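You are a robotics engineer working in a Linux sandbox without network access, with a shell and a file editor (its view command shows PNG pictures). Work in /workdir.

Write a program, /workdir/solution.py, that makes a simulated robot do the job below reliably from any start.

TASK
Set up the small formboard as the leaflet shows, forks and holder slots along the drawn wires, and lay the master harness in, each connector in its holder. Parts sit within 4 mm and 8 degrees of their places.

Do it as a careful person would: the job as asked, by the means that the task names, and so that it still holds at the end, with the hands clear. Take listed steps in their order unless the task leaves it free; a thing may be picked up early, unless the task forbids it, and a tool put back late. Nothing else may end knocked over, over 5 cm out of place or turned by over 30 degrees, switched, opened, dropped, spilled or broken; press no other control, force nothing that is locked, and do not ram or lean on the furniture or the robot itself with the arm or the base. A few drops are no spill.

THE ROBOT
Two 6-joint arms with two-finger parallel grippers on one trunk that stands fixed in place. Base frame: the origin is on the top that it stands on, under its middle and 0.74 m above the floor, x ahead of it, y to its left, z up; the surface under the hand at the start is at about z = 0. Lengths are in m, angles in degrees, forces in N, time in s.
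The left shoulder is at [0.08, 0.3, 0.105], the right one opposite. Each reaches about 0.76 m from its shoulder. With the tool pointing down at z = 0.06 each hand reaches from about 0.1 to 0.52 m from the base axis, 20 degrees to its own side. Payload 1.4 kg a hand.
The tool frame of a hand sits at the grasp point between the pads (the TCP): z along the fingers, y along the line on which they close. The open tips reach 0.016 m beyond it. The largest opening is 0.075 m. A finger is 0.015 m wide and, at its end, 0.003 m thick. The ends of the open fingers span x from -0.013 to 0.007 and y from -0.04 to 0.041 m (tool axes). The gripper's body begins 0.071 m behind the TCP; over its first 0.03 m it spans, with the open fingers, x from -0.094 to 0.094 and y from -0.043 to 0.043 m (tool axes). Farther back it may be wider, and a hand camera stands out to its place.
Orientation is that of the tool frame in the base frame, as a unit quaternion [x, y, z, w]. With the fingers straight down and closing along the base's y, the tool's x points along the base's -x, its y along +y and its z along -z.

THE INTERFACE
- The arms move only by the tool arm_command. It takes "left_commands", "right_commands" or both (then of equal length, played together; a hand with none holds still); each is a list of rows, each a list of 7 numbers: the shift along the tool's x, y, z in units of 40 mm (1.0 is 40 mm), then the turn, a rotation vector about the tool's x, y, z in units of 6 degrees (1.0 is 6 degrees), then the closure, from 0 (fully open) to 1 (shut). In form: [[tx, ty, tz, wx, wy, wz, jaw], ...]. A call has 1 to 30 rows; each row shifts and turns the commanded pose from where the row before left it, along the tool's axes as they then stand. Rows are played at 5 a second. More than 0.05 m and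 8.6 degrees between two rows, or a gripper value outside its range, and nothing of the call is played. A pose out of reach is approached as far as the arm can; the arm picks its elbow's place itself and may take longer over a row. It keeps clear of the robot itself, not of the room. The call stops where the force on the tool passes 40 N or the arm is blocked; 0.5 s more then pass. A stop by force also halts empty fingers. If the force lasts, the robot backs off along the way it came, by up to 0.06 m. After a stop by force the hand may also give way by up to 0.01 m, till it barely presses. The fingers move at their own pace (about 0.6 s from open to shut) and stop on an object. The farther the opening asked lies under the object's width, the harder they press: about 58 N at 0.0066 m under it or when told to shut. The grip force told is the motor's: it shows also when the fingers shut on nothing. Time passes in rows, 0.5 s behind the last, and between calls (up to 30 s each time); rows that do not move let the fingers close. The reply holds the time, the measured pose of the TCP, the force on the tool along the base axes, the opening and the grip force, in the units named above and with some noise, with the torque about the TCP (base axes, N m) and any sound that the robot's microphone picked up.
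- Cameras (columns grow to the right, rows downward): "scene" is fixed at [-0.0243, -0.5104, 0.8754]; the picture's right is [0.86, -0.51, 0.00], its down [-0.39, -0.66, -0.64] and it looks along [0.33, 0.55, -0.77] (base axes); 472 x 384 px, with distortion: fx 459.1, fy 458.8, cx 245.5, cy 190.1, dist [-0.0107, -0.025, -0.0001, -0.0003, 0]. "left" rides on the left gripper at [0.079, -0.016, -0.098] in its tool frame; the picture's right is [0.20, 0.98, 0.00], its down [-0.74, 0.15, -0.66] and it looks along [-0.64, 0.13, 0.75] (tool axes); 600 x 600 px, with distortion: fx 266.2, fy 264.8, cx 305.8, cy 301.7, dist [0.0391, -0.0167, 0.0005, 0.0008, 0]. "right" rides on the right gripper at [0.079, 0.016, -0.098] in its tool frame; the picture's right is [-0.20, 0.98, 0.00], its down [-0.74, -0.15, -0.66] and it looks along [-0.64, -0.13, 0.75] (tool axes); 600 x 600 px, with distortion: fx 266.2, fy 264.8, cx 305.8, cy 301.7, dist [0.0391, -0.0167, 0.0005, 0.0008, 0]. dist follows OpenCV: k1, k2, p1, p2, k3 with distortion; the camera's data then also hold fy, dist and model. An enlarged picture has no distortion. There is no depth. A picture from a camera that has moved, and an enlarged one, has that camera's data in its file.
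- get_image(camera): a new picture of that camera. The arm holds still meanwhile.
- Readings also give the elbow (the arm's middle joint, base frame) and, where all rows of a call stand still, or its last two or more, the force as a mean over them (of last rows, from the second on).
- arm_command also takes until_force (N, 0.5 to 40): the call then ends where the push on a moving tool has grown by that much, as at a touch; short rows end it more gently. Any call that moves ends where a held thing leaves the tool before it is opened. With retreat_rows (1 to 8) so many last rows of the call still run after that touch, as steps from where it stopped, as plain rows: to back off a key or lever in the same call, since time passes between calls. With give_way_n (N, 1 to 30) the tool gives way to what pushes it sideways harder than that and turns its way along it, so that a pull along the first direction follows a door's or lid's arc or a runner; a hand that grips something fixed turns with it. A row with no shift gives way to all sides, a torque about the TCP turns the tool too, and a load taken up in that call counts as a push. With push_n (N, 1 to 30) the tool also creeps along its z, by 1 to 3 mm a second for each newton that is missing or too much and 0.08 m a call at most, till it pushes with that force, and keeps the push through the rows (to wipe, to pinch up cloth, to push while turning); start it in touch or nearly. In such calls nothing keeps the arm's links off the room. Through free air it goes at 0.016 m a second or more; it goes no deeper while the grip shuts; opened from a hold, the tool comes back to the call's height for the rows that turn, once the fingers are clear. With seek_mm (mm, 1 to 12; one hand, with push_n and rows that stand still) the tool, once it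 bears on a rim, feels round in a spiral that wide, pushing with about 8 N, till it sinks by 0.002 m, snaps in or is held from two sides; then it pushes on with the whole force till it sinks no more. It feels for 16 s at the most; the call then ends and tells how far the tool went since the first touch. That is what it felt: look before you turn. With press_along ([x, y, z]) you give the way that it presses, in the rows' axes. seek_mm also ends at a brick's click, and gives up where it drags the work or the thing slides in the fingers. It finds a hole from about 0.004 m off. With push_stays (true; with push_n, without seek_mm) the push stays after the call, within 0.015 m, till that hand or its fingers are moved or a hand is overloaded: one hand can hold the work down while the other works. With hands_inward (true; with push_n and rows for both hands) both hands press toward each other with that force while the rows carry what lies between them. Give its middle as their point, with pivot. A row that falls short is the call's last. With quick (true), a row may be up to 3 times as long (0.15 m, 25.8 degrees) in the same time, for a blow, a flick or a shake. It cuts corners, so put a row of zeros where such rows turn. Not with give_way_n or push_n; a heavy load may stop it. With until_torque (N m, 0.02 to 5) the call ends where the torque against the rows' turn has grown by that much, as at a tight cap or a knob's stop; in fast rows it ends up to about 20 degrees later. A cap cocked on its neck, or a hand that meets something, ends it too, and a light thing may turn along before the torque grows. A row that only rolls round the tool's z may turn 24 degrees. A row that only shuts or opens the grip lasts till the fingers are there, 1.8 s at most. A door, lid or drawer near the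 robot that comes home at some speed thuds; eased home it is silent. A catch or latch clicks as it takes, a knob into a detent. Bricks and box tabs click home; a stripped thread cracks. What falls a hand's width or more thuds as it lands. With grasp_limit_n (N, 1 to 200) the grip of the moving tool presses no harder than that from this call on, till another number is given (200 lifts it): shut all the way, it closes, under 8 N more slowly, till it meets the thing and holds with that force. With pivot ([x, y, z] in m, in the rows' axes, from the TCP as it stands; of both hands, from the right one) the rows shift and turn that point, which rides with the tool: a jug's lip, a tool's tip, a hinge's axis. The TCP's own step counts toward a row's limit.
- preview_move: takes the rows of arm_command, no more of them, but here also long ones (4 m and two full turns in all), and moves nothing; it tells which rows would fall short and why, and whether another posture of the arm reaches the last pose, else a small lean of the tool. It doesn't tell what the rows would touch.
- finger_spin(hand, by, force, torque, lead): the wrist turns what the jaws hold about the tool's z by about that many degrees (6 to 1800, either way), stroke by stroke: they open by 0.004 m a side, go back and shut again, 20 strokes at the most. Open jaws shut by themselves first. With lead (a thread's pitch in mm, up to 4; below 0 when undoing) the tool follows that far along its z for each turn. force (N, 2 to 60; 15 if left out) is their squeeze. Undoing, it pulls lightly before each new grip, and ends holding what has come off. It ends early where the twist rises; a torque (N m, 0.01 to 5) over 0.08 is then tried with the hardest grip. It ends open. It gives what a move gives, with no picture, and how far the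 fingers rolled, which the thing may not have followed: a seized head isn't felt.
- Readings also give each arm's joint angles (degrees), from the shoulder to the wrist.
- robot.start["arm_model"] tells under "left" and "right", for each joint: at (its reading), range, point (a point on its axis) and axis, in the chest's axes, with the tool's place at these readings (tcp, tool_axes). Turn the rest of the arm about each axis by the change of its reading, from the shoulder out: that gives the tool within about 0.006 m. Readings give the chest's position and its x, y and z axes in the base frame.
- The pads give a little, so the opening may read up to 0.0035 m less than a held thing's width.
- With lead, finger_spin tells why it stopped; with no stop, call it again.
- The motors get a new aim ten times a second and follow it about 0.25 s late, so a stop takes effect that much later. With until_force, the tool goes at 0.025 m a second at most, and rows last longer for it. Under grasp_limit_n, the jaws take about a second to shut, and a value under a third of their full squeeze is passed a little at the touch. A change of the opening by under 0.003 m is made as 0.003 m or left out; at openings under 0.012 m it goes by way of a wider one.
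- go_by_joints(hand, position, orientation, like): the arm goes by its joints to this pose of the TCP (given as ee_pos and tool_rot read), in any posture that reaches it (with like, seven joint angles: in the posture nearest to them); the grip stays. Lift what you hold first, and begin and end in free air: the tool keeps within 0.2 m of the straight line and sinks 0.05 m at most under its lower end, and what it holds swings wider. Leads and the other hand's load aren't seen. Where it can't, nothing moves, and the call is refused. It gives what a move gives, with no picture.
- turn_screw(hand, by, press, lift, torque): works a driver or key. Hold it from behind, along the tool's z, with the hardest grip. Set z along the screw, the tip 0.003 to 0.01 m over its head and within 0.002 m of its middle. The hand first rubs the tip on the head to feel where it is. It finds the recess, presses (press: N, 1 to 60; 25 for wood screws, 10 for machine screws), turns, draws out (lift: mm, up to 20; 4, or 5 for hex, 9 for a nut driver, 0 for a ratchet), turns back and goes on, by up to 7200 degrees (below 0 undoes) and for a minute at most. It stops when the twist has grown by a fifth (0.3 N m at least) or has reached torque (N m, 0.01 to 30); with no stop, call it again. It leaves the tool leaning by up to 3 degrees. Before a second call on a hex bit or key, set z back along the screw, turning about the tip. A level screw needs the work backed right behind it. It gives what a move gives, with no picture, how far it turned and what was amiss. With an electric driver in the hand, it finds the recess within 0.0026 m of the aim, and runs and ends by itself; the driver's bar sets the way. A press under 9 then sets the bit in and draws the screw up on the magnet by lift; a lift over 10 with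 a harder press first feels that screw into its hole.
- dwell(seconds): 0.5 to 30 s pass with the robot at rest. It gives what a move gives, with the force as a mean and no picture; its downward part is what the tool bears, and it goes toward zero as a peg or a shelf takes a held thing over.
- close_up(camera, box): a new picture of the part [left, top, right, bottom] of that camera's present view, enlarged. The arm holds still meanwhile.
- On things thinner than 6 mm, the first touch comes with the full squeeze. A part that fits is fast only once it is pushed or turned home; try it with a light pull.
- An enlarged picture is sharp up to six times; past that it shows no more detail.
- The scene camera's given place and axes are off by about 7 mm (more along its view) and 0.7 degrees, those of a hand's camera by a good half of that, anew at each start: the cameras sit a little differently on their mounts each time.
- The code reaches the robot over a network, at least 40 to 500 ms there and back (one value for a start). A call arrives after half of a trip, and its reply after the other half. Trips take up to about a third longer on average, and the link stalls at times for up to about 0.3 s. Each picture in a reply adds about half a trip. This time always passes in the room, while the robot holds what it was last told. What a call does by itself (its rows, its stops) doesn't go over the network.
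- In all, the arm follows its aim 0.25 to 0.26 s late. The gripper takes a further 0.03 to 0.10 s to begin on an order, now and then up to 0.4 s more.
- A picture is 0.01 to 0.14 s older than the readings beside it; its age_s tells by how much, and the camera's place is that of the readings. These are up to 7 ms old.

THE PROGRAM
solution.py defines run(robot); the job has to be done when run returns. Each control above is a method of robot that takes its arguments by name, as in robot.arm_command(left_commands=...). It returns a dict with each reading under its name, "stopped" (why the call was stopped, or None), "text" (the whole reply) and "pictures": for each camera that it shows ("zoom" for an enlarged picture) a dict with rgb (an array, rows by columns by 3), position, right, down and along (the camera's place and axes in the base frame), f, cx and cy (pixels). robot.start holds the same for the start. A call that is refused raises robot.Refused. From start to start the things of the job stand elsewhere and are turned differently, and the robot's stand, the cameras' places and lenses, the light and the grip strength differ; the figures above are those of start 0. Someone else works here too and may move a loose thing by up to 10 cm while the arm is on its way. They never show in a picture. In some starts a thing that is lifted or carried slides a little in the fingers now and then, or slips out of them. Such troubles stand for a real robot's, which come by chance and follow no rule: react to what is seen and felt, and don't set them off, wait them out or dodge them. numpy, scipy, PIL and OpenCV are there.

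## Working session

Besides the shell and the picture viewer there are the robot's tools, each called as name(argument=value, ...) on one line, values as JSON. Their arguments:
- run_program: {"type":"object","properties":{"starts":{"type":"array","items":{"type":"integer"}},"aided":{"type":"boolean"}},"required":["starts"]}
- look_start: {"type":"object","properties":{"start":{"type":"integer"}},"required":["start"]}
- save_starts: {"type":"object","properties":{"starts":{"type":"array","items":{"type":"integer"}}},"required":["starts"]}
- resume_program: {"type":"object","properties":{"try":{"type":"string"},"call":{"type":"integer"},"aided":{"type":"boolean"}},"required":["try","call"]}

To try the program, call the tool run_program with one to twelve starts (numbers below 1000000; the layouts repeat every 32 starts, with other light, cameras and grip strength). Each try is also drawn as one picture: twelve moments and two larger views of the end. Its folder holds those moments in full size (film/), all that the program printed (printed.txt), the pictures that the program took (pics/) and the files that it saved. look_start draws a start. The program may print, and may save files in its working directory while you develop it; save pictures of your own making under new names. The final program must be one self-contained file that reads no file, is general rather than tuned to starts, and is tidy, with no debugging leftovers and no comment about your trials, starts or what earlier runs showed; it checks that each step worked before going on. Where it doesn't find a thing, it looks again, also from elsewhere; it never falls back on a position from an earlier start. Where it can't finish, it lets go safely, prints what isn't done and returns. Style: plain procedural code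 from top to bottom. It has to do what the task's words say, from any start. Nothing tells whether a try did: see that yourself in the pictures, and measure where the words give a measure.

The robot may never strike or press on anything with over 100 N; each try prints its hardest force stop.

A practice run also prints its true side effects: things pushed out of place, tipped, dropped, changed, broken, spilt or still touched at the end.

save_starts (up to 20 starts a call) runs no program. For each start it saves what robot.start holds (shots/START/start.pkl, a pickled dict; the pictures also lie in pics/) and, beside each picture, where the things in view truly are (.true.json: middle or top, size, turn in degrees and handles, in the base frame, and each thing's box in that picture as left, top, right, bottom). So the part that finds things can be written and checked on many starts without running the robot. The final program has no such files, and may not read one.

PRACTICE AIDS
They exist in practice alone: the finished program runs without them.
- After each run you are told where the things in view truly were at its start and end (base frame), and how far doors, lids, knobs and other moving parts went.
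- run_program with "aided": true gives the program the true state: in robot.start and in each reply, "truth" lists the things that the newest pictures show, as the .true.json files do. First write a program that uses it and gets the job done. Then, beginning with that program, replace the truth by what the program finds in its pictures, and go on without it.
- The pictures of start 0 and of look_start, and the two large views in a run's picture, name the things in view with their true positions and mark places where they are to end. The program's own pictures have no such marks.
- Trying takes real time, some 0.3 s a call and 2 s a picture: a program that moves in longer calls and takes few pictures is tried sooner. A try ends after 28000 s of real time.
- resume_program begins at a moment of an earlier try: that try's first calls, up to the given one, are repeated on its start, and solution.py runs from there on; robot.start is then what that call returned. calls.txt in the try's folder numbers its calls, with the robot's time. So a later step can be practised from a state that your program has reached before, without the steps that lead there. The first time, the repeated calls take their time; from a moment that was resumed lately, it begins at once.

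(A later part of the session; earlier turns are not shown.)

```bash
cd /workdir/dev && cat src/04_vision.py src/05_parts.py
```

```text
# ---------------------------------------------------------------- pictures

CREAM = np.array([190.0, 183.0, 166.0])

# The range of hue and the least saturation of each thing, once the board looks cream.
COLOURS = {"red": (-16, 9, 0.5), "orange": (9, 30, 0.6), "yellow": (33, 58, 0.66), "post": (30, 105, 0.33),
           "green": (112, 155, 0.45), "fork": (203, 240, 0.45), "table": (150, 195, 0.17)}


def take_picture(job, arm, point=None, size=None):
    """A picture from a hand's camera: its whole view, or enlarged to this size around a point."""
    lens, corner, width = arm.lens, np.zeros(2), arm.lens.size
    if point is not None:
        local = carry_point(inverse(tool_of(arm) @ mount_of(arm)), point)
        width = np.clip(lens.f * size * length(local) / local[2] ** 2, lens.size / 6, lens.size)
        corner = np.clip(lens.centre + lens.f * local[:2] / local[2] - width / 2, 0, lens.size - width)
    frame = [int(value) for value in (*corner, *(corner.astype(int) + int(width)))]
    shot = job.robot.close_up(camera=arm.side, box=frame)["pictures"]["zoom"]
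    arm.joints = solve_joints(arm.side, read_camera(shot) @ inverse(arm.mount), NO_ERRORS)
    held = [] if arm.load is None else [carry(arm.load.in_hand, piece) for piece in KINDS[arm.load.kind].shape.pieces]
    return Record(arm=arm, joints=arm.joints, opening=arm.opening, held=held, rgb=shot["rgb"], f=shot["f"],
                  centre=np.array([shot["cx"], shot["cy"]]) - 0.5,
                  postures={side: other.joints for side, other in job.arms.items()})


def camera_of(picture):
    return tool_of(picture.arm, picture.joints) @ mount_of(picture.arm)


def balanced(picture):
    """The picture, smoothed, with the colours set so that the board looks cream."""
    gain = 1.0 if picture.arm.gain is None else picture.arm.gain
    return cv2.GaussianBlur(picture.rgb.astype(np.float32), (0, 0), 0.8) * np.float32(gain)


def ramp(values, middle, width):
    return np.clip(0.5 + (values - middle) / width, 0, 1)


def colour_signal(picture, kind):
    """How far each pixel has the colour of a thing, from 0 to 1."""
    hue, saturation, value = cv2.split(cv2.cvtColor(balanced(picture), cv2.COLOR_RGB2HSV))
    if kind == "white":
        return ramp(saturation, 0.095, -0.04) * ramp(value, 125, 50)
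    if kind == "pale":
        return ramp(saturation, 0.15, -0.08) * ramp(value, 65, 20)
    if kind == "harness":
        return ramp(value, 42, -16)
    low, high, least = COLOURS[kind]
    away = np.abs((hue - (low + high) / 2 + 180) % 360 - 180)
    return ramp(away, (high - low) / 2, -6) * ramp(saturation, least, 0.16) * ramp(value, 22, 12)


def project(view, points):
    """The pixels of points that are given in the camera's axes."""
    return view.centre + view.f * points[..., :2] / np.maximum(points[..., 2:], 0.005)


def pixel_rays(view, pixels):
    return np.concatenate([(pixels - view.centre) / view.f, np.ones(np.shape(pixels)[:-1] + (1,))], -1)


def point_at_height(picture, pixels, height):
    camera = camera_of(picture)
    rays = pixel_rays(picture, pixels) @ camera[:3, :3].T
    return camera[:3, 3] + rays * ((camera[2, 3] - height) / np.maximum(-rays[..., 2:], 0.01))


def sample(image, pixels, outside=0.0):
    pixels = np.clip(pixels, -9000, 9000).astype(np.float32)
    flat = pixels.reshape(-1, pixels.shape[-2], 2)
    values = cv2.remap(image, flat, None, cv2.INTER_LINEAR, borderValue=(outside,) * 4)
    return values.reshape(pixels.shape[:-1] + image.shape[2:])


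def outline(picture, pose, pieces, margin=0):
    """The mask of convex pieces whose pose is given in the camera's axes, grown by some pixels."""
    mask = np.zeros(picture.rgb.shape[:2], np.uint8)
    for piece in pieces:
        local = carry(pose, piece)
        if local[:, 2].max() > 0.01:
            pixels = np.clip(project(picture, local), -8000, 8000)
            cv2.fillConvexPoly(mask, cv2.convexHull((pixels * 8).round().astype(np.int32)), 1, shift=3)
    return grown(mask, margin)


def grown(mask, margin):
    return cv2.distanceTransform((mask == 0).astype(np.uint8), cv2.DIST_L2, 3) <= margin


def box_corners(obstacle):
    return carry(obstacle.pose, np.array(list(itertools.product(*zip(-obstacle.half, obstacle.half)))))


def gripper_mask(picture, margin, with_load=True):
    """Where the camera's own gripper is in a picture; the margin is a length at the fingers."""
    pieces = gripper_pieces(picture.opening) + getattr(picture, "held", []) * with_load
    return outline(picture, inverse(mount_of(picture.arm)), pieces, margin * picture.f / 0.125)


def sight_blocked(eye, points, obstacles):
    """Whether a box stands between the eye and each point; both may be arrays."""
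    return first_hit(eye, points - eye, obstacles) < 1


def first_hit(eye, ways, obstacles):
    """How many times its own length each way from the eye goes before it meets a box."""
    nearest = np.full(np.broadcast_shapes(np.shape(eye), np.shape(ways))[:-1], np.inf)
    for obstacle in obstacles:
        start, way = (eye - obstacle.pose[:3, 3]) @ obstacle.pose[:3, :3], ways @ obstacle.pose[:3, :3] + 1e-12
        first, second = (-obstacle.half - start) / way, (obstacle.half - start) / way
        enter, leave = np.minimum(first, second).max(-1), np.maximum(first, second).min(-1)
        nearest = np.where((0 < enter) & (enter < leave), np.minimum(nearest, enter), nearest)
    return nearest


def depth_map(picture, obstacles):
    """The depth at which each pixel meets a box, reckoned on a coarse grid."""
    camera, size = camera_of(picture), picture.rgb.shape[0]
    steps = (np.arange(150) + 0.5) * size / 150 - 0.5
    ways = pixel_rays(picture, np.dstack(np.meshgrid(steps, steps))) @ camera[:3, :3].T
    depth = np.minimum(first_hit(camera[:3, 3], ways, obstacles), 9).astype(np.float32)
    return cv2.resize(depth, (size, size), interpolation=cv2.INTER_NEAREST)


# ---------------------------------------------------------------- fitting shapes to edges

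def visible_edges(shape, pose):
    """The edge points of a shape that the camera sees: their indices, the way out, and their sign."""
    eye = inverse(pose)[:3, 3]
    if shape.planes is None:
        return np.arange(len(shape.points)), np.cross(shape.along, UP), shape.signed
    to_eye = unit(eye - shape.points)
    first, second = np.sum(shape.first * to_eye, 1), np.sum(shape.second * to_eye, 1)
    contour = first * second < 0
    crease = (np.minimum(first, second) > 0.12) & (np.sum(shape.first * shape.second, 1) < 0.9)
    index = np.flatnonzero(contour | crease)
    bulge = unit(shape.first[index] + shape.second[index])
    out = unit(np.cross(shape.along[index], to_eye[index]))
    out *= np.where(np.sum(out * bulge, 1) < 0, -1, 1)[:, None]
    start = shape.points[index] + np.where(contour[index, None], 0.25 * out, 0.1 * bulge) * MM
    height = np.einsum("nk,pfk->npf", start, shape.planes[..., :3]) + shape.planes[..., 3]
    slope = np.einsum("nk,pfk->npf", to_eye[index], shape.planes[..., :3]) + 1e-12
    enter = np.where(slope < 0, -height / slope, -np.inf).max(2)
    leave = np.where(slope > 0, -height / slope, np.inf).min(2)
    crossed = enter < leave
    seen = ~(crossed & (leave > 0)).any(1)
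    on_outline = contour[index] & ~crossed[:, :len(shape.body)].any(1) & shape.signed[index]
    return index[seen], out[seen], on_outline[seen]


def edge_view(picture, inside, hidden=False, obstacles=(), alike=False, faintest=0.02):
    """What a fit needs of a picture. Across a signed edge the inside signal falls by about 1, except where all is alike."""
    image = np.dstack([balanced(picture), inside]).astype(np.float32)
    image[hidden] = np.nan
    return Record(image=image, alike=np.zeros_like(image[..., 0]) + alike, f=picture.f, centre=picture.centre,
                  camera=camera_of(picture), obstacles=obstacles, faintest=faintest)


def measure_edges(view, shape, pose, reach):
    """Look across each visible edge of the shape for the edge in the picture, this many pixels far."""
    local = inverse(view.camera) @ pose
    index, out, signed = visible_edges(shape, local)
    points, along = shape.points[index], shape.along[index]
    in_camera = carry(local, points)
    pixels = project(view, in_camera)
    tangent = unit(project(view, carry(local, points + 1e-4 * along)) - pixels)
    normal = np.column_stack([tangent[:, 1], -tangent[:, 0]])
    normal *= np.sign(np.sum(normal * (project(view, carry(local, points + 1e-4 * out)) - pixels), 1))[:, None]
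    keep = (in_camera[:, 2] > 0.03) & np.isfinite(sample(view.image, pixels[None], np.nan)[0, :, 3])
    keep &= ~sight_blocked(view.camera[:3, 3], carry(pose, points), view.obstacles)
    if keep.sum() < 8:
        return None
    points, pixels, normal, tangent, signed = (a[keep] for a in (points, pixels, normal, tangent, signed))
    signed = signed & (sample(view.alike, (pixels + 2 * normal)[None])[0] == 0)
    steps = np.arange(-np.ceil(reach) - 3, np.ceil(reach) + 3.5)
    across = pixels[:, None] + normal[:, None] * steps[:, None]
    profile = sum(sample(view.image, across + side * tangent[:, None], np.nan) for side in (-1.5, 0, 1.5)) / 3
    slope = np.nan_to_num(length(profile[:, 3:-1, :3] - profile[:, 1:-3, :3]))
    contrast = slope[:, 1:-1] / np.nan_to_num(profile[:, 3:-3, :3].max(2) + 60, nan=60)
    fall = np.nan_to_num(np.fmax(profile[:, :-6, 3], profile[:, 1:-5, 3]) - np.fmin(profile[:, 6:, 3], profile[:, 5:-1, 3]))
    strength = np.where(signed[:, None], ramp(fall, 0.25, 0.3) * ramp(contrast, view.faintest, 0.03),
                        ramp(contrast, 0.045, 0.05))
    peak = (slope[:, 1:-1] >= slope[:, :-2]) & (slope[:, 1:-1] >= slope[:, 2:])
    appeal = peak * strength * (1 + np.minimum(contrast, 0.3) * 3) * (1 - 0.6 * (steps[3:-3] / (reach + 1)) ** 2)
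    rows, best = np.arange(len(points)), appeal.argmax(1)
    before, at, after = (slope[rows, best + k] for k in range(3))
    offset = steps[best + 3] + np.clip(0.5 * (before - after) / np.minimum(before - 2 * at + after, -1e-6), -1, 1)
    weight = (peak * strength)[rows, best]
    return Record(points=points, normal=normal, pixels=pixels, found=pixels + normal * offset[:, None],
                  weight=weight, signed=signed, matched=weight * np.exp(-(offset / 1.8) ** 2))


def edge_equations(view, edges, pose, scale):
    """The normal equations that pull the shape's edges onto those found, for a twist of the shape."""
    local = inverse(view.camera) @ pose
    points = carry(local, edges.points)
    miss = np.sum((edges.found - project(view, points)) * edges.normal, 1)
    depth = np.maximum(points[:, 2:], 0.005)
    pull = np.column_stack([edges.normal, -np.sum(edges.normal * points[:, :2] / depth, 1)]) * view.f / depth
    pull = pull @ local[:3, :3]
    jacobian = np.hstack([pull, np.cross(edges.points, pull)])
    weight = edges.weight * np.where(edges.signed, 1.0, min(0.5, 1.5 / scale)) / (1 + (miss / scale) ** 2) ** 2 / 4
    return jacobian.T @ (jacobian * weight[:, None]), jacobian.T @ (weight * miss)


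def fit_shape(views, shape, pose, covariance, reaches, prior=None, noise=np.zeros((6, 6))):
    """Fit the pose of a shape to pictures, held to a prior pose (the first guess, if none is given).

    Each picture may see the shape off that pose by the given noise. The result has the pose, its
    covariance, what the pictures alone tell of it, and the share of the shape's edges that they show.
    """
    prior, stiffness = pose if prior is None else prior, np.linalg.inv(covariance)
    sights, information = [Record(view=view, pose=pose) for view in views], np.zeros((6, 6))
    for reach in (*reaches, None):
        for sight in sights:
            sight.edges = measure_edges(sight.view, shape, sight.pose, reach or 2)
        sights = [sight for sight in sights if sight.edges is not None]
        for narrowing in (1.0, 0.5, 0.35) if reach and sights else ():
            for sight in sights:
                told, pull = edge_equations(sight.view, sight.edges, sight.pose, max(reach * narrowing, 1.0))
                softening = np.linalg.inv(np.eye(6) + told @ noise)
                sight.told = softening @ told
                sight.pull = softening @ pull - sight.told @ to_twist(inverse(sight.pose) @ pose)
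            information = sum(sight.told for sight in sights)
            pull = sum(sight.pull for sight in sights) + stiffness @ to_twist(inverse(pose) @ prior)
            step = np.linalg.solve(information + stiffness, pull)
            pose = pose @ from_twist(step)
            for sight in sights:
                sight.pose = pose @ from_twist(noise @ (sight.pull - sight.told @ step))
    matched = np.concatenate([[0]] + [sight.edges.matched for sight in sights])
    return Record(pose=pose, information=information, covariance=np.linalg.inv(information + stiffness),
                  sights=sights, match=matched.mean(), count=matched.sum())


# ---------------------------------------------------------------- the parts and the harness

def peg_piece():
    return loft((0, -4.75, 4.75, -4.75, 4.75), (2.1 - PEG_LENGTH, -4.75, 4.75, -4.75, 4.75), (-PEG_LENGTH, -3, 3, -3, 3))


def fork_pieces():
    return [bevelled(7, 11.5, 13.3)] + mirrored(loft((13.3, -7, 7, 6.5, 11.5), (34.8, -7, 7, 6.5, 11.5), (40.1, -7, 7, 10, 11.5)))


def holder_pieces():
    walls = [(10, 4), (20, 4), (25, 1.5)]
    return ([bevelled(18.5, 16.5, 10), loft(*[(z, -18.5, wall - 18.5, -16.5, 16.5) for z, wall in walls])]
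            + mirrored(loft(*[(z, -14.5, 14.5, 16.5 - wall, 16.5) for z, wall in walls]))
            + mirrored(loft(*[(z, 18.5 - wall, 18.5, 7.5, 16.5) for z, wall in walls])))


def resting_turns(spins):
    """Ways that a part may rest: upright, leaning or lying (by tilt, bearing and spin), or upside down."""
    tilt, bearing, spin = grid(np.array([22, 45, 67, 90]), np.arange(0, 360, 15), np.array(spins)) * DEG
    yaws = turn(Z, np.arange(0, 180, 10 if len(spins) > 1 else 180) * DEG)
    return np.concatenate([yaws, turn(Z, bearing) @ turn(Y, tilt) @ turn(Z, spin), yaws @ turn(X, np.pi)])


def grasp_pose(spin, tilt, along, height):
    """The tool in the axes of a thing, with the middle of its pads at this place on the thing's faces."""
    return turn(Z, spin) @ shift(along, 0, height) @ turn(Y, np.pi - tilt) @ shift(z=-8 * MM)


def part_grasps(shape, size, is_round):
    """Grasps on opposite faces of a part, each with a cost by how well the pads bear and the camera sees."""
    spin, tilt, along, height = grid(np.array([0] if is_round else [0, 90]) * DEG, np.r_[-145, -120:121:10, 145] * DEG,
                                     np.arange(-12, 13, 3) * MM, np.arange(9 * MM, size[2], (7 if is_round else 3) * MM))
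    poses = grasp_pose(spin, tilt, along, height)
    widths = np.where(np.abs(np.cos(spin)) > 0.7, size[1], size[0])
    pad_x, pad_z = grid(np.arange(-6, 6.1, 1.5) * MM, np.arange(-9, 15.1, 1.5) * MM)
    pad, bearing = carry(poses, np.column_stack([pad_x, 0 * pad_x, pad_z])), True
    for side in (-1, 1):
        face = pad + (side * (widths / 2 - 0.5 * MM)[:, None] * poses[:, :3, 1])[:, None]
        bearing = bearing & np.any([(face @ planes[:, :3].T + planes[:, 3]).max(-1) < 0
                                    for planes in shape.planes[:len(shape.body)]], 0)
    area = bearing.sum(1) * (6.0 if is_round else 2.25)
    off_axis = length(np.sum(pad[..., :2] * bearing[..., None], 1)) / np.maximum(bearing.sum(1), 1)
    costs = 90 / np.maximum(area, 1) + off_axis / (8 * MM) + np.abs(along) / (30 * MM) + 0.4 * (tilt / (50 * DEG)) ** 2
    costs += (tilt < -5 * DEG) * (1.5 if is_round else 0.7)
    keep = (area > 60) & (off_axis < 9 * MM) & (np.abs(along) < (4 + np.abs(tilt) / DEG / 6) * MM)
    spins = np.arange(0, 360, 15 if is_round else 180) * DEG
    return Record(poses=(turn(Z, spins)[:, None] @ poses[keep]).reshape(-1, 4, 4),
                  widths=np.tile(widths[keep], len(spins)), costs=np.tile(costs[keep], len(spins)))


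def part_kind(body, symmetry, blob=None):
    """A part has its origin at its shoulder, z up its body, its peg below, and x along the wire."""
    corners = np.vstack(body) / MM
    low, high = corners.min(0), corners.max(0)
    steps = [np.linspace(a + 3, b - 3, int((b - a) / 7) + 1) for a, b in zip(low, high)]
    balls = [(*point, 3.5) for point in grid(*steps).T] + [(0, 0, -4, 5.5), (0, 0, -9, 5.5)]
    shape, is_round = solid(body, [peg_piece()]), symmetry == 4
    return Record(shape=shape, symmetry=symmetry, boxes=[(low, high), ((-5, -5, -PEG_LENGTH), (5, 5, 0))],
                  balls=np.array(balls) * MM, middle=np.array([0, 0, high[2] / 2 * MM]), blob=blob or body,
                  turns=resting_turns([0] if is_round else range(0, 180, 30)),
                  grasps=part_grasps(shape, (high - low) * MM, is_round))


# The harness has the axes of the board, with its origin on the middle line of its trunk.
TRUNK_RADIUS, BRANCH_RADIUS, SLEEVE_RADIUS, CONNECTOR_HALF = 4.5, 3.5, 6.5, np.array([13.0, 11.0, 9.0])
TUBES = [(-140, 0, 140, 0, TRUNK_RADIUS), (-70, 0, -70, 60, BRANCH_RADIUS), (60, 0, 60, 58, BRANCH_RADIUS),
         (72, 70, 135, 70, BRANCH_RADIUS), (0, 0, 0, -58, BRANCH_RADIUS), (-12, -70, -85, -70, BRANCH_RADIUS),
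         (60, 59, 71, 70, BRANCH_RADIUS), (0, -59, -11, -70, BRANCH_RADIUS)]
SLEEVES = [(x - 10, 0, x + 10, 0, SLEEVE_RADIUS) for x in (-70, 0, 60)]
HARNESS_ON_TABLE, HARNESS_ON_BOARD = 9 * MM, 19 * MM


def tube_piece(x0, y0, x1, y1, radius):
    along = shift(x0 * MM, y0 * MM) @ turn(Z, np.arctan2(y1 - y0, x1 - x0)) @ turn(Y, 90 * DEG)
    return carry(along, lathe((0, radius), (np.hypot(x1 - x0, y1 - y0), radius)))


def harness_grasps(boxes):
    """Grasps across the tubes near the middle of the harness, where the fingers clear the rest of it."""
    poses, widths, costs = [], [], []
    for index, (x0, y0, x1, y1, radius) in enumerate(TUBES[:6]):
        spin, tilt, along, height = grid(np.array([0, np.pi]), np.arange(-20, 41, 10) * DEG,
                                         np.arange(8, np.hypot(x1 - x0, y1 - y0) - 7, 4) * MM, np.array([2, 4]) * MM)
        tools = shift(x0 * MM, y0 * MM) @ turn(Z, np.arctan2(y1 - y0, x1 - x0)) @ shift(along) @ grasp_pose(spin, tilt, 0, height)
        fingers = np.vstack([(FINGER_BALLS + [0, (radius + gap) * MM, 0, 0]) * [1, side, 1, 1]
                             for gap in (0, 4, 8) for side in (-1, 1)])
        rest = [box(np.eye(4), *corners) for corners in boxes[:index] + boxes[index + 1:]]
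        clearance, lever = box_clearance(carry(tools, fingers[:, :3]), fingers[:, 3], rest), length(tools[:, :2, 3])
        keep = (clearance > 2 * MM) & (lever < 0.1)
        poses += list(tools[keep])
        widths += [2 * radius * MM] * keep.sum()
        costs += list((lever / 0.025 + height / (8 * MM) + (tilt / (45 * DEG)) ** 2 + 3 * MM / clearance.clip(MM))[keep])
    return Record(poses=np.array(poses), widths=np.array(widths), costs=np.array(costs))


def harness_kind():
    boxes = [((min(x0, x1) - r * (y0 != y1), min(y0, y1) - r * (x0 != x1), -r),
              (max(x0, x1) + r * (y0 != y1), max(y0, y1) + r * (x0 != x1), r)) for x0, y0, x1, y1, r in TUBES + SLEEVES]
    balls = [(*point, 0, r + 1) for x0, y0, x1, y1, r in TUBES for point in points_along((x0, y0), (x1, y1), 12)]
    connectors = []
    for _, x, y, angle in STEPS[3]:
        half = CONNECTOR_HALF[[1, 0, 2]] if angle % 180 else CONNECTOR_HALF
        boxes.append(((x, y, 0) - half, (x, y, 0) + half))
        balls += [(x + dx, y + dy, 0, 10) for dx in (-5, 5) for dy in (-5, 5)]
        connectors.append(loft(*[(z, x - half[0], x + half[0], y - half[1], y + half[1]) for z in (-half[2], half[2])]))
    shape = solid([tube_piece(*tube) for tube in TUBES + SLEEVES], connectors, 3 * MM)
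    return Record(shape=shape, symmetry=1, boxes=boxes, balls=np.array(balls) * MM, middle=np.zeros(3),
                  grasps=harness_grasps(boxes))


KINDS = {"fork": part_kind(fork_pieces(), 2), "post": part_kind([lathe((0, 7.5), (31.5, 7.5), (39.2, 4))], 4),
         **dict.fromkeys(HOLDERS, part_kind(holder_pieces(), 1, [loft(*[(z, -18.5, 18.5, -16.5, 16.5) for z in (0, 25)])])),
         "harness": harness_kind()}
```

```bash
cd /workdir/dev && cat src/06_clear.py src/07_move.py src/08_calibrate.py
```

```text
# ---------------------------------------------------------------- keeping clear

ROBOT_BOXES = [box(np.eye(4), (-50, -50, 0), (50, 50, 42)), box(np.eye(4), (-36, -36, 0), (36, 36, 90)),
               box(shift(z=0.07) @ turn(Y, -20 * DEG), (-26, -26, 0), (26, 26, 700))]
TABLE = box(np.eye(4), (-2000, -2000, -100), (2000, 2000, 0))
ROOM = [box(np.eye(4), (745, -2000, 0), (900, 2000, 900)), box(np.eye(4), (-900, -900, 0), (900, -720, 900))]
PALM_BALLS = np.array([ball for y in (-34, -11, 11, 34) for ball in ball_row((-86, y, -77), (-2, y, -77), 15, 17)]
                      + ball_row((-44, 0, -105), (-44, 0, -175), 35, 20) + [(-84, 0, -100, 24)]
                      + ball_row((-10, 0, -122), (65, 0, -117), 14, 12)) * MM
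LINK_BALLS = [np.array(rows) * MM for rows in (
    ball_row((0, 0, 110), (0, 0, 264), 48, 40),
    ball_row((-30, 0, 50), (0, 0, 252), 46, 40),
    ball_row((0, 0, 0), (0, 0, 74), 42, 40) + ball_row((-30, 0, 35), (-70, 0, 72), 46, 30))]


def hand_balls(arm):
    """The balls of a hand with its fingers shut, and how far each moves along y as they open."""
    cube = np.array(list(itertools.product((-6, 6), (-6, 6), (-20, -7)))) * MM
    camera = np.column_stack([carry(arm.mount, cube), np.full(8, 6.5 * MM)])
    balls = np.vstack([FINGER_BALLS, FINGER_BALLS * [1, -1, 1, 1], PALM_BALLS, camera])
    return balls, np.concatenate([np.repeat([0.5, -0.5], len(FINGER_BALLS)), np.zeros(len(PALM_BALLS) + 8)])


def arm_clearance(arm, joints, obstacles, opening, load=None):
    """For each posture, how far the arm and what it carries (balls) stay from the boxes and from itself."""
    links = link_poses(arm.side, joints, arm.errors)
    hand, spreading = hand_balls(arm)
    if load is not None:
        hand, spreading = np.vstack([hand, load]), np.pad(spreading, (0, len(load)))
    centres = carry(links[3], hand[:, :3]) + spreading[:, None] * (links[3][:, :3, 1] * np.reshape(opening, (-1, 1)))[:, None]
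    clearance = box_clearance(centres, hand[:, 3], obstacles)
    limbs = np.concatenate([carry(link, balls[:, :3]) for link, balls in zip(links, LINK_BALLS)], -2)
    others = [obstacle for obstacle in obstacles if getattr(obstacle, "side", None) != arm.side]
    clearance = np.minimum(clearance, box_clearance(limbs, np.vstack(LINK_BALLS)[:, 3], others))
    outer = (spreading == 0) | (np.arange(len(hand)) % 8 == 0)
    for link, (low, high) in zip(links, [((-42, -42, 0), (42, 42, 264)), ((-55, -36, 0), (30, 36, 215))]):
        own = box_clearance(carry(inverse(link), centres[:, outer]), hand[outer, 3], [box(np.eye(4), low, high)])
        clearance = np.minimum(clearance, own)
    return clearance


def base_boxes(arm):
    base = ARM_BASE[arm.side] @ shift(*arm.errors[BASE_TWIST][:2], -0.105)
    boxes = [box(base, (-39, -103, 0), (39, 103, 16)), box(base, (-46, -50, 0), (56, 50, 145))]
    for obstacle in boxes:
        obstacle.side = arm.side
    return boxes


def arm_boxes(arm, joints):
    upper, fore, wrist, tool = link_poses(arm.side, joints, arm.errors)
    return [box(upper, (-55, -55, 0), (55, 55, 315)), box(fore, (-85, -50, -40), (50, 50, 300)),
            box(wrist, (-115, -50, -40), (50, 50, 120)), box(tool, (-105, -75, -170), (15, 75, 25)),
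            box(tool, (0, -40, -140), (110, 40, -85))]


def plate_boxes(job):
    return [box(pose, (-half[0], -half[1], -top), (*half, 0))
            for pose, half, top in ((job.board, BOARD_HALF, BOARD_TOP), (job.block, BLOCK_HALF, BLOCK_TOP))
            if pose is not None]


def leaflet_boxes(job):
    """The leaflet and its stand; as long as it isn't found, all the room where it may be."""
    if job.leaflet is None:
        return [box(shift(0.48) @ turn(Y, 90 * DEG - LEAFLET_SLOPE), (0, -300, 0), (200, 600, 310))]
    half = LEAFLET_WIDTH / 2 + 3
    return [box(job.leaflet @ turn(X, LEAFLET_SLOPE), (-half, 0, -25), (half, LEAFLET_HEIGHT + 8, 3)),
            box(job.leaflet, (-half, 0, 0), (half, LEAFLET_DEPTH + 3, 7)),
            box(job.leaflet, (-half + 20, 120, 0), (half - 20, LEAFLET_DEPTH + 3, 220))]


def standing_boxes(job, arm, once_parked=False):
    """What stands tall around an arm: the leaflet and the rest of the robot."""
    other = job.arms["left" if arm.side == "right" else "right"]
    return (ROBOT_BOXES + base_boxes(arm) + base_boxes(other) + leaflet_boxes(job)
            + arm_boxes(other, PARKED[other.side] if once_parked else other.joints))


def thing_boxes(things):
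    return [box(thing.pose, low, high) for thing in things for low, high in KINDS[thing.kind].boxes]


def others_than(job, thing):
    return [other for other in job.things if other is not thing]


def obstacles_for(job, arm, thing=None):
    """All that an arm has to keep clear of while it handles a thing, with the other arm parked."""
    return [TABLE] + ROOM + standing_boxes(job, arm, True) + plate_boxes(job) + thing_boxes(others_than(job, thing))


def airspace_for(job, arm):
    """Obstacles for travel: the hand also keeps above anything that could stand on the table."""
    ceiling = 64 if arm.calibrated else 82
    tall = [thing for thing in job.things if thing.pose[2, 3] > 0.018]
    return [box(np.eye(4), (-2000, -2000, -100), (2000, 2000, ceiling))] + ROOM + standing_boxes(job, arm) + thing_boxes(tall)


# ---------------------------------------------------------------- moving

TRAVEL_MARGIN = 5 * MM


def play(job, arm, rows, **options):
    """Play rows (twists of the tool) with the arm's present opening; return why it stopped, if it did."""
    closure = float(np.clip(1 - arm.opening / FULL_OPENING, 0, 1)) if arm.load is None else 1.0
    rows = [[*(row[:3] / 0.04).tolist(), *(row[3:] / (6 * DEG)).tolist(), closure] for row in np.array(rows)]
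    for first in range(0, len(rows), 30):
        job.reply = job.robot.arm_command(**{arm.side + "_commands": rows[first:first + 30]}, **options)
        arm.joints = solve_joints(arm.side, read_tool(job.reply, arm.side), NO_ERRORS)
        if job.reply["stopped"]:
            return job.reply["stopped"]
    return None


def rows_through(arm, postures, speed):
    """Rows that lead along a dense list of postures, at a share of the top speed and with soft ends."""
    poses = tool_pose(arm.side, postures, NO_ERRORS)
    distance, angle = pose_gap(poses[:-1], poses[1:])
    effort = np.max([distance / 0.04, angle / (7 * DEG), np.abs(np.diff(postures, axis=0)).max(1) / (10 * DEG)], 0)
    progress = np.concatenate([[0], np.cumsum(effort + 1e-9)])
    count = int(np.ceil(progress[-1] / speed + 1.0))
    pace = np.cumsum(np.minimum(1, np.minimum(np.arange(count) + 1, count - np.arange(count)) / 2))
    stops = np.concatenate([[0], pace / pace[-1] * progress[-1]])
    joints = np.column_stack([np.interp(stops, progress, column) for column in postures.T])
    poses = tool_pose(arm.side, joints, NO_ERRORS)
    return list(to_twist(inverse(poses[:-1]) @ poses[1:]))


def joint_line(*postures):
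    legs = [np.linspace(a, b, int(np.abs(b - a).max() / (2 * DEG)) + 2)[1:] for a, b in zip(postures, postures[1:])]
    return np.vstack([postures[0]] + legs)


def straight_line(arm, goal, start=None):
    """The postures that take the tool straight to a pose."""
    start = tool_of(arm) if start is None else start
    twist = to_twist(inverse(start) @ goal)
    count = int(max(length(twist[:3]) / (4 * MM), length(twist[3:]) / (2 * DEG))) + 2
    return joints_for(arm, start @ from_twist(np.outer(np.linspace(0, 1, count), twist)))


def follow(job, arm, poses, speed=0.35, **options):
    """Take the tool along straight lines through poses; return why it stopped, if it did."""
    path = np.vstack([arm.joints] + [straight_line(arm, goal, start)[1:] for start, goal in zip([None, *poses], poses)])
    if joint_room(path).min() < -3 * DEG:
        return "out of reach"
    return play(job, arm, rows_through(arm, path, speed) + [np.zeros(6)], **options)


def settle(job, arm, goal, tolerance=0.7 * MM):
    """Make up for what the soft joints have left between the tool and its goal; return what is left."""
    for _ in range(3):
        distance, angle = pose_gap(tool_of(arm), goal)
        is_bearing = job.reply[arm.side + "_force"][2] > 7 and tool_of(arm)[2, 3] > goal[2, 3]
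        if distance + 0.04 * angle < tolerance + 0.3 * MM or is_bearing or follow(job, arm, [goal]):
            break
    return pose_gap(tool_of(arm), goal)[0]


def load_balls(arm):
    if arm.load is None:
        return None
    balls = KINDS[arm.load.kind].balls
    return np.column_stack([carry(arm.load.in_hand, balls[:, :3]), balls[:, 3]])


def find_path(job, arm, goal, obstacles):
    """Postures from the present one to the goal that keep clear, or come no nearer than the ends are."""
    def clearance(postures):
        return arm_clearance(arm, postures, obstacles, max(arm.opening, job.reply[arm.side + "_width"]), load_balls(arm))

    def is_free(*corners):
        path = joint_line(*corners)
        from_start, from_goal = np.abs(path - arm.joints).max(1), np.abs(path - goal).max(1)
        needed = np.minimum(TRAVEL_MARGIN, np.minimum(ends[0] + 0.03 * from_start, ends[1] + 0.03 * from_goal) - MM)
        return all(np.all(clearance(path[part]) >= needed[part]) for part in (np.s_[2::4], np.s_[:]))

    def raised(joints):
        return [np.clip(joints + np.array([0, -lift, -lift * fold, lift * (1 + fold) / 2, 0, 0]) * DEG,
                        JOINTS_LOW, JOINTS_HIGH) for lift, fold in ((8, 0), (10, 1), (22, 0), (8, 3), (40, -0.4))]

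    ends = clearance(np.array([arm.joints, goal]))
    if is_free(arm.joints, goal):
        return joint_line(arm.joints, goal)
    starts = [joints for joints in raised(arm.joints) if is_free(arm.joints, joints)] + [arm.joints]
    goals = [joints for joints in raised(goal) if is_free(joints, goal)] + [goal]
    for first, last in itertools.product(starts, goals):
        if is_free(first, last):
            return joint_line(arm.joints, first, last, goal)
    for attempt in range(300):
        first, last = starts[job.random.integers(len(starts))], goals[job.random.integers(len(goals))]
        between = (first + last) / 2 + job.random.normal(0, (15 + attempt / 6) * DEG, 6)
        between = np.clip(between, JOINTS_LOW, JOINTS_HIGH)
        if 95 * DEG < between[1:4].sum() < 235 * DEG and is_free(first, between, last):
            return joint_line(arm.joints, first, between, last, goal)
    return None


def travel(job, arm, goal, obstacles=None):
    """Go to a posture through free air; return whether the arm got there."""
    path = find_path(job, arm, goal, airspace_for(job, arm) if obstacles is None else obstacles)
    if path is None:
        return False
    stopped = play(job, arm, rows_through(arm, path, 1.0 if arm.load is None else 0.7) + [np.zeros(6)] * 2)
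    return not stopped and pose_gap(tool_of(arm), tool_of(arm, goal))[0] < 0.015


def set_opening(job, arm, opening, **options):
    arm.opening = opening
    play(job, arm, [np.zeros(6)] * 3, **options)
    return job.reply[arm.side + "_width"]


def park(job, arm):
    return np.abs(arm.joints - PARKED[arm.side]).max() < 5 * DEG or travel(job, arm, PARKED[arm.side])


def use_arm(job, arm):
    """Make room for an arm by parking the other one; return whether that worked."""
    return all(park(job, other) for other in job.arms.values() if other is not arm)


# ---------------------------------------------------------------- choosing viewpoints

def viewpoints(job, arm, point, distances=(0.16, 0.3), count=1500):
    """Free postures from which the camera sees a point clear of the fingers, with the ways to the camera."""
    draw = job.random.uniform
    rays = unit(np.column_stack([draw(-0.45, 0.45, count), draw(-0.85, -0.3, count), np.ones(count)]))
    bearing = np.arctan2(*(point - ARM_BASE[arm.side][:3, 3])[1::-1])
    tools = (turn(Z, bearing + draw(-115, 115, count) * DEG) @ turn(Y, draw(120, 205, count) * DEG)
             @ turn(X, draw(-35, 35, count) * DEG))
    aims = carry(mount_of(arm), rays * draw(*distances, count)[:, None])
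    tools[:, :3, 3] = point - np.einsum("nij,nj->ni", tools[:, :3, :3], aims)
    joints = joints_for(arm, tools)
    eyes = (tools @ mount_of(arm))[:, :3, 3]
    keep = (joint_room(joints) > 2 * DEG) & (unit(eyes - point)[:, 2] > 0.5)
    keep &= ~sight_blocked(eyes, point + 0.01 * UP, standing_boxes(job, arm))
    joints, eyes = joints[keep], eyes[keep]
    keep = arm_clearance(arm, joints, airspace_for(job, arm), arm.opening, load_balls(arm)) > TRAVEL_MARGIN + 3 * MM
    return joints[keep], eyes[keep] - point


def joint_travel(arm, joints):
    return np.abs((joints - arm.joints) * [2, 2, 2, 1, 1, 1]).max(-1)


def go_to_best(job, arm, postures, costs):
    """Travel to the cheapest posture that can be reached; return its index, or None."""
    for index in np.argsort(costs)[:4]:
        if travel(job, arm, postures[index]):
            return index
    return None


# ---------------------------------------------------------------- calibrating on the board

MARKED = ("red", "orange", "yellow", "green", "fork")
FLAT = [0, 1, 5]
VIEW_NOISE = spread(0.4 * MM, 0.1 * DEG)


def plate_view(picture, obstacles=()):
    """A picture made ready for fitting the board or the block, with all that stands before them left out."""
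    hidden = gripper_mask(picture, 3 * MM if picture.arm.calibrated else 8 * MM)
    return edge_view(picture, -np.log(balanced(picture).min(2) + 25), hidden, obstacles)


def colour_blobs(picture):
    """The kinds and the middle pixels of the patches that have the colour of a mark."""
    in_sight = ~gripper_mask(picture, 5 * MM)
    kinds, middles = [], []
    for kind in MARKED:
        mask = (in_sight & (colour_signal(picture, kind) > 0.4)).astype(np.uint8)
        for contour in cv2.findContours(mask, cv2.RETR_EXTERNAL, cv2.CHAIN_APPROX_SIMPLE)[0]:
            moments = cv2.moments(cv2.convexHull(contour))
            if moments["m00"] > 60:
                kinds.append(kind)
                middles.append((moments["m10"] / moments["m00"], moments["m01"] / moments["m00"]))
    return np.array(kinds), np.array(middles)


def board_guesses(picture):
    """Poses of the board that put its marks on patches of their colours, the best first."""
    kinds, pixels = colour_blobs(picture)
    if len(kinds) < 4:
        return []
    marks = np.array([(x, y, 0) for kind, x, y, _ in PLACES if kind in MARKED]) * MM
    same = np.array([kinds == place[0] for place in PLACES if place[0] in MARKED])
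    spots = point_at_height(picture, pixels, BOARD_TOP * MM)
    poses = []
    for turned in turn(Z, np.arange(0, 360, 5) * DEG):
        poses += [shift(*(spots[blob] - carry_point(turned, marks[mark]))) @ turned for mark, blob in np.argwhere(same)]
    poses = np.array(poses)
    gaps = np.where(same, length(carry(poses, marks)[:, :, None] - spots), 1).min(2)
    poses = poses[np.argsort(-np.exp(-(gaps / 0.018) ** 2).sum(1))[:25]]
    to_camera, stiffness, rated = inverse(camera_of(picture)), np.linalg.inv(spread(0.02, 5 * DEG)), []
    nudges = from_twist(np.vstack([np.zeros(6), 1e-5 * np.eye(6)]))
    for first in poses:
        pose = first
        for scale in (30, 20, 12, 8, 5):
            seen = project(picture, carry(to_camera @ pose @ nudges, marks))
            distance = np.where(same, length(seen[0][:, None] - pixels), 1e4)
            miss = (pixels[distance.argmin(1)] - seen[0]).ravel()
            weight = np.exp(-(distance.min(1) / scale) ** 2)
            jacobian = (seen[1:] - seen[0]).reshape(6, -1).T / 1e-5
            weighted = jacobian.T * np.repeat(weight, 2) / 4
            pull = weighted @ miss + stiffness @ to_twist(inverse(pose) @ first)
            pose = pose @ from_twist(np.linalg.solve(weighted @ jacobian + stiffness, pull))
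        rated.append((weight.sum(), pose))
    return [pose for score, pose in sorted(rated, key=lambda pair: -pair[0])[:3] if score > 3]


def find_board(picture):
    """Fit the board in a picture without relying on where it is thought to be."""
    view = plate_view(picture)
    for guess in board_guesses(picture):
        fit = fit_shape([view], BOARD, guess, spread(0.02, 5 * DEG), (12, 9, 7, 5, 4, 3, 2, 2))
        if fit.match > 0.82 and fit.count > 150:
            return fit
    return None


def bare_colours(job, picture):
    """The colours that a picture shows on the bare parts of the board."""
    bare = np.array([(x, y, 0) for x in range(-170, 171, 10) for y in (-25, 22, 100)]) * MM
    pixels = project(picture, carry(inverse(camera_of(picture)) @ job.board, bare))
    colours = sample(np.where(gripper_mask(picture, 8 * MM)[..., None], np.nan, picture.rgb).astype(np.float32),
                     pixels[None], np.nan)[0]
    return colours[np.isfinite(colours).all(1)]


def add_sighting(job, picture, plate, fit):
    """Keep how a camera saw the board or the block, for calibration."""
    local = inverse(camera_of(picture)) @ fit.pose
    to_plate = twist_map(inverse(local) @ shift(z=0.15))
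    covariance = np.linalg.inv(fit.information / 4 + np.linalg.inv(spread(0.05, 10 * DEG)))
    covariance = covariance + to_plate @ VIEW_NOISE @ to_plate.T
    job.sightings.append(Record(arm=picture.arm, joints=picture.joints, plate=plate, from_plate=inverse(local),
                                whiten=np.linalg.inv(np.linalg.cholesky(covariance))))


def camera_jacobian(arm, joints):
    """How the camera's pose, in its own axes, changes with each of the arm's errors."""
    errors = arm.errors + np.vstack([NO_ERRORS, 1e-6 * np.eye(len(NO_ERRORS))])
    cameras = tool_pose(arm.side, joints[:, None], errors) @ arm.mount @ from_twist(errors[:, CAMERA_TWIST])
    return cameras[:, 0], np.swapaxes(to_twist(inverse(cameras[:, :1]) @ cameras[:, 1:]), 1, 2) / 1e-6


def calibrate(job):
    """Find the errors of both arms and the poses of the board and the block that best explain all sightings."""
    count = len(NO_ERRORS)
    spans = {"left": np.s_[:count], "right": np.s_[count:2 * count], "board": np.s_[-6:-3], "block": np.s_[-3:]}
    stiffness = 1 / np.concatenate([ERROR_SIZES, ERROR_SIZES, np.ones(6)]) ** 2
    for _ in range(4):
        normal = np.diag(stiffness)
        pull = -stiffness * np.concatenate([job.arms["left"].errors, job.arms["right"].errors, np.zeros(6)])
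        for arm in job.arms.values():
            sightings = [sighting for sighting in job.sightings if sighting.arm is arm]
            if not sightings:
                continue
            cameras, slopes = camera_jacobian(arm, np.array([sighting.joints for sighting in sightings]))
            for sighting, camera, slope in zip(sightings, cameras, slopes):
                local = inverse(camera) @ getattr(job, sighting.plate)
                miss = sighting.whiten @ to_twist(sighting.from_plate @ local)
                jacobian = np.zeros((6, len(stiffness)))
                jacobian[:, spans[arm.side]] = -sighting.whiten @ twist_map(inverse(local)) @ slope
                jacobian[:, spans[sighting.plate]] = sighting.whiten[:, FLAT]
                sighting.miss = length(miss)
                weight = 1 / np.sqrt(1 + miss @ miss / 16)
                normal += weight * jacobian.T @ jacobian
                pull -= weight * jacobian.T @ miss
        step = np.linalg.solve(normal, pull)
        for side, arm in job.arms.items():
            arm.errors = arm.errors + step[spans[side]]
            arm.doubt = np.linalg.inv(normal)[spans[side], spans[side]]
        for plate in ("board", "block"):
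            if getattr(job, plate) is not None:
                x, y, angle = step[spans[plate]]
                setattr(job, plate, getattr(job, plate) @ shift(x, y) @ turn(Z, angle))


def laid_flat(pose, height):
    return shift(pose[0, 3], pose[1, 3], height) @ turn(Z, heading(pose))


def calibrate_arm(job, arm):
    """Look at the board from the postures that tell most about the arm; return whether that worked."""
    use_arm(job, arm)
    colours = []
    for attempt in range(24):
        spot = [0.33, job.random.uniform(-0.1, 0.3), 0] if job.board is None else carry_point(
            job.board, [job.random.uniform(-0.15, 0.15), job.random.uniform(-0.05, 0.05), 0])
        postures, _ = viewpoints(job, arm, np.array(spot), (0.14, 0.32) if colours else (0.25, 0.34), 800)
        if len(postures) == 0:
            continue
        slopes = camera_jacobian(arm, postures)[1]
        news = np.linalg.slogdet(VIEW_NOISE + slopes @ arm.doubt @ np.swapaxes(slopes, 1, 2))[1]
        if go_to_best(job, arm, postures, 0.3 * joint_travel(arm, postures) - news) is None:
            continue
        picture = take_picture(job, arm)
        fit = find_board(picture)
        if fit is None:
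            continue
        if job.board is None:
            job.board = laid_flat(fit.pose, BOARD_TOP * MM)
        add_sighting(job, picture, "board", fit)
        calibrate(job)
        job.pictures.append(picture)
        colours.append(bare_colours(job, picture))
        if len(colours) == 10:
            break
    arm.calibrated = len(colours) >= 6
    if arm.calibrated:
        arm.gain = CREAM / np.median(np.vstack(colours), 0)
    return arm.calibrated
```

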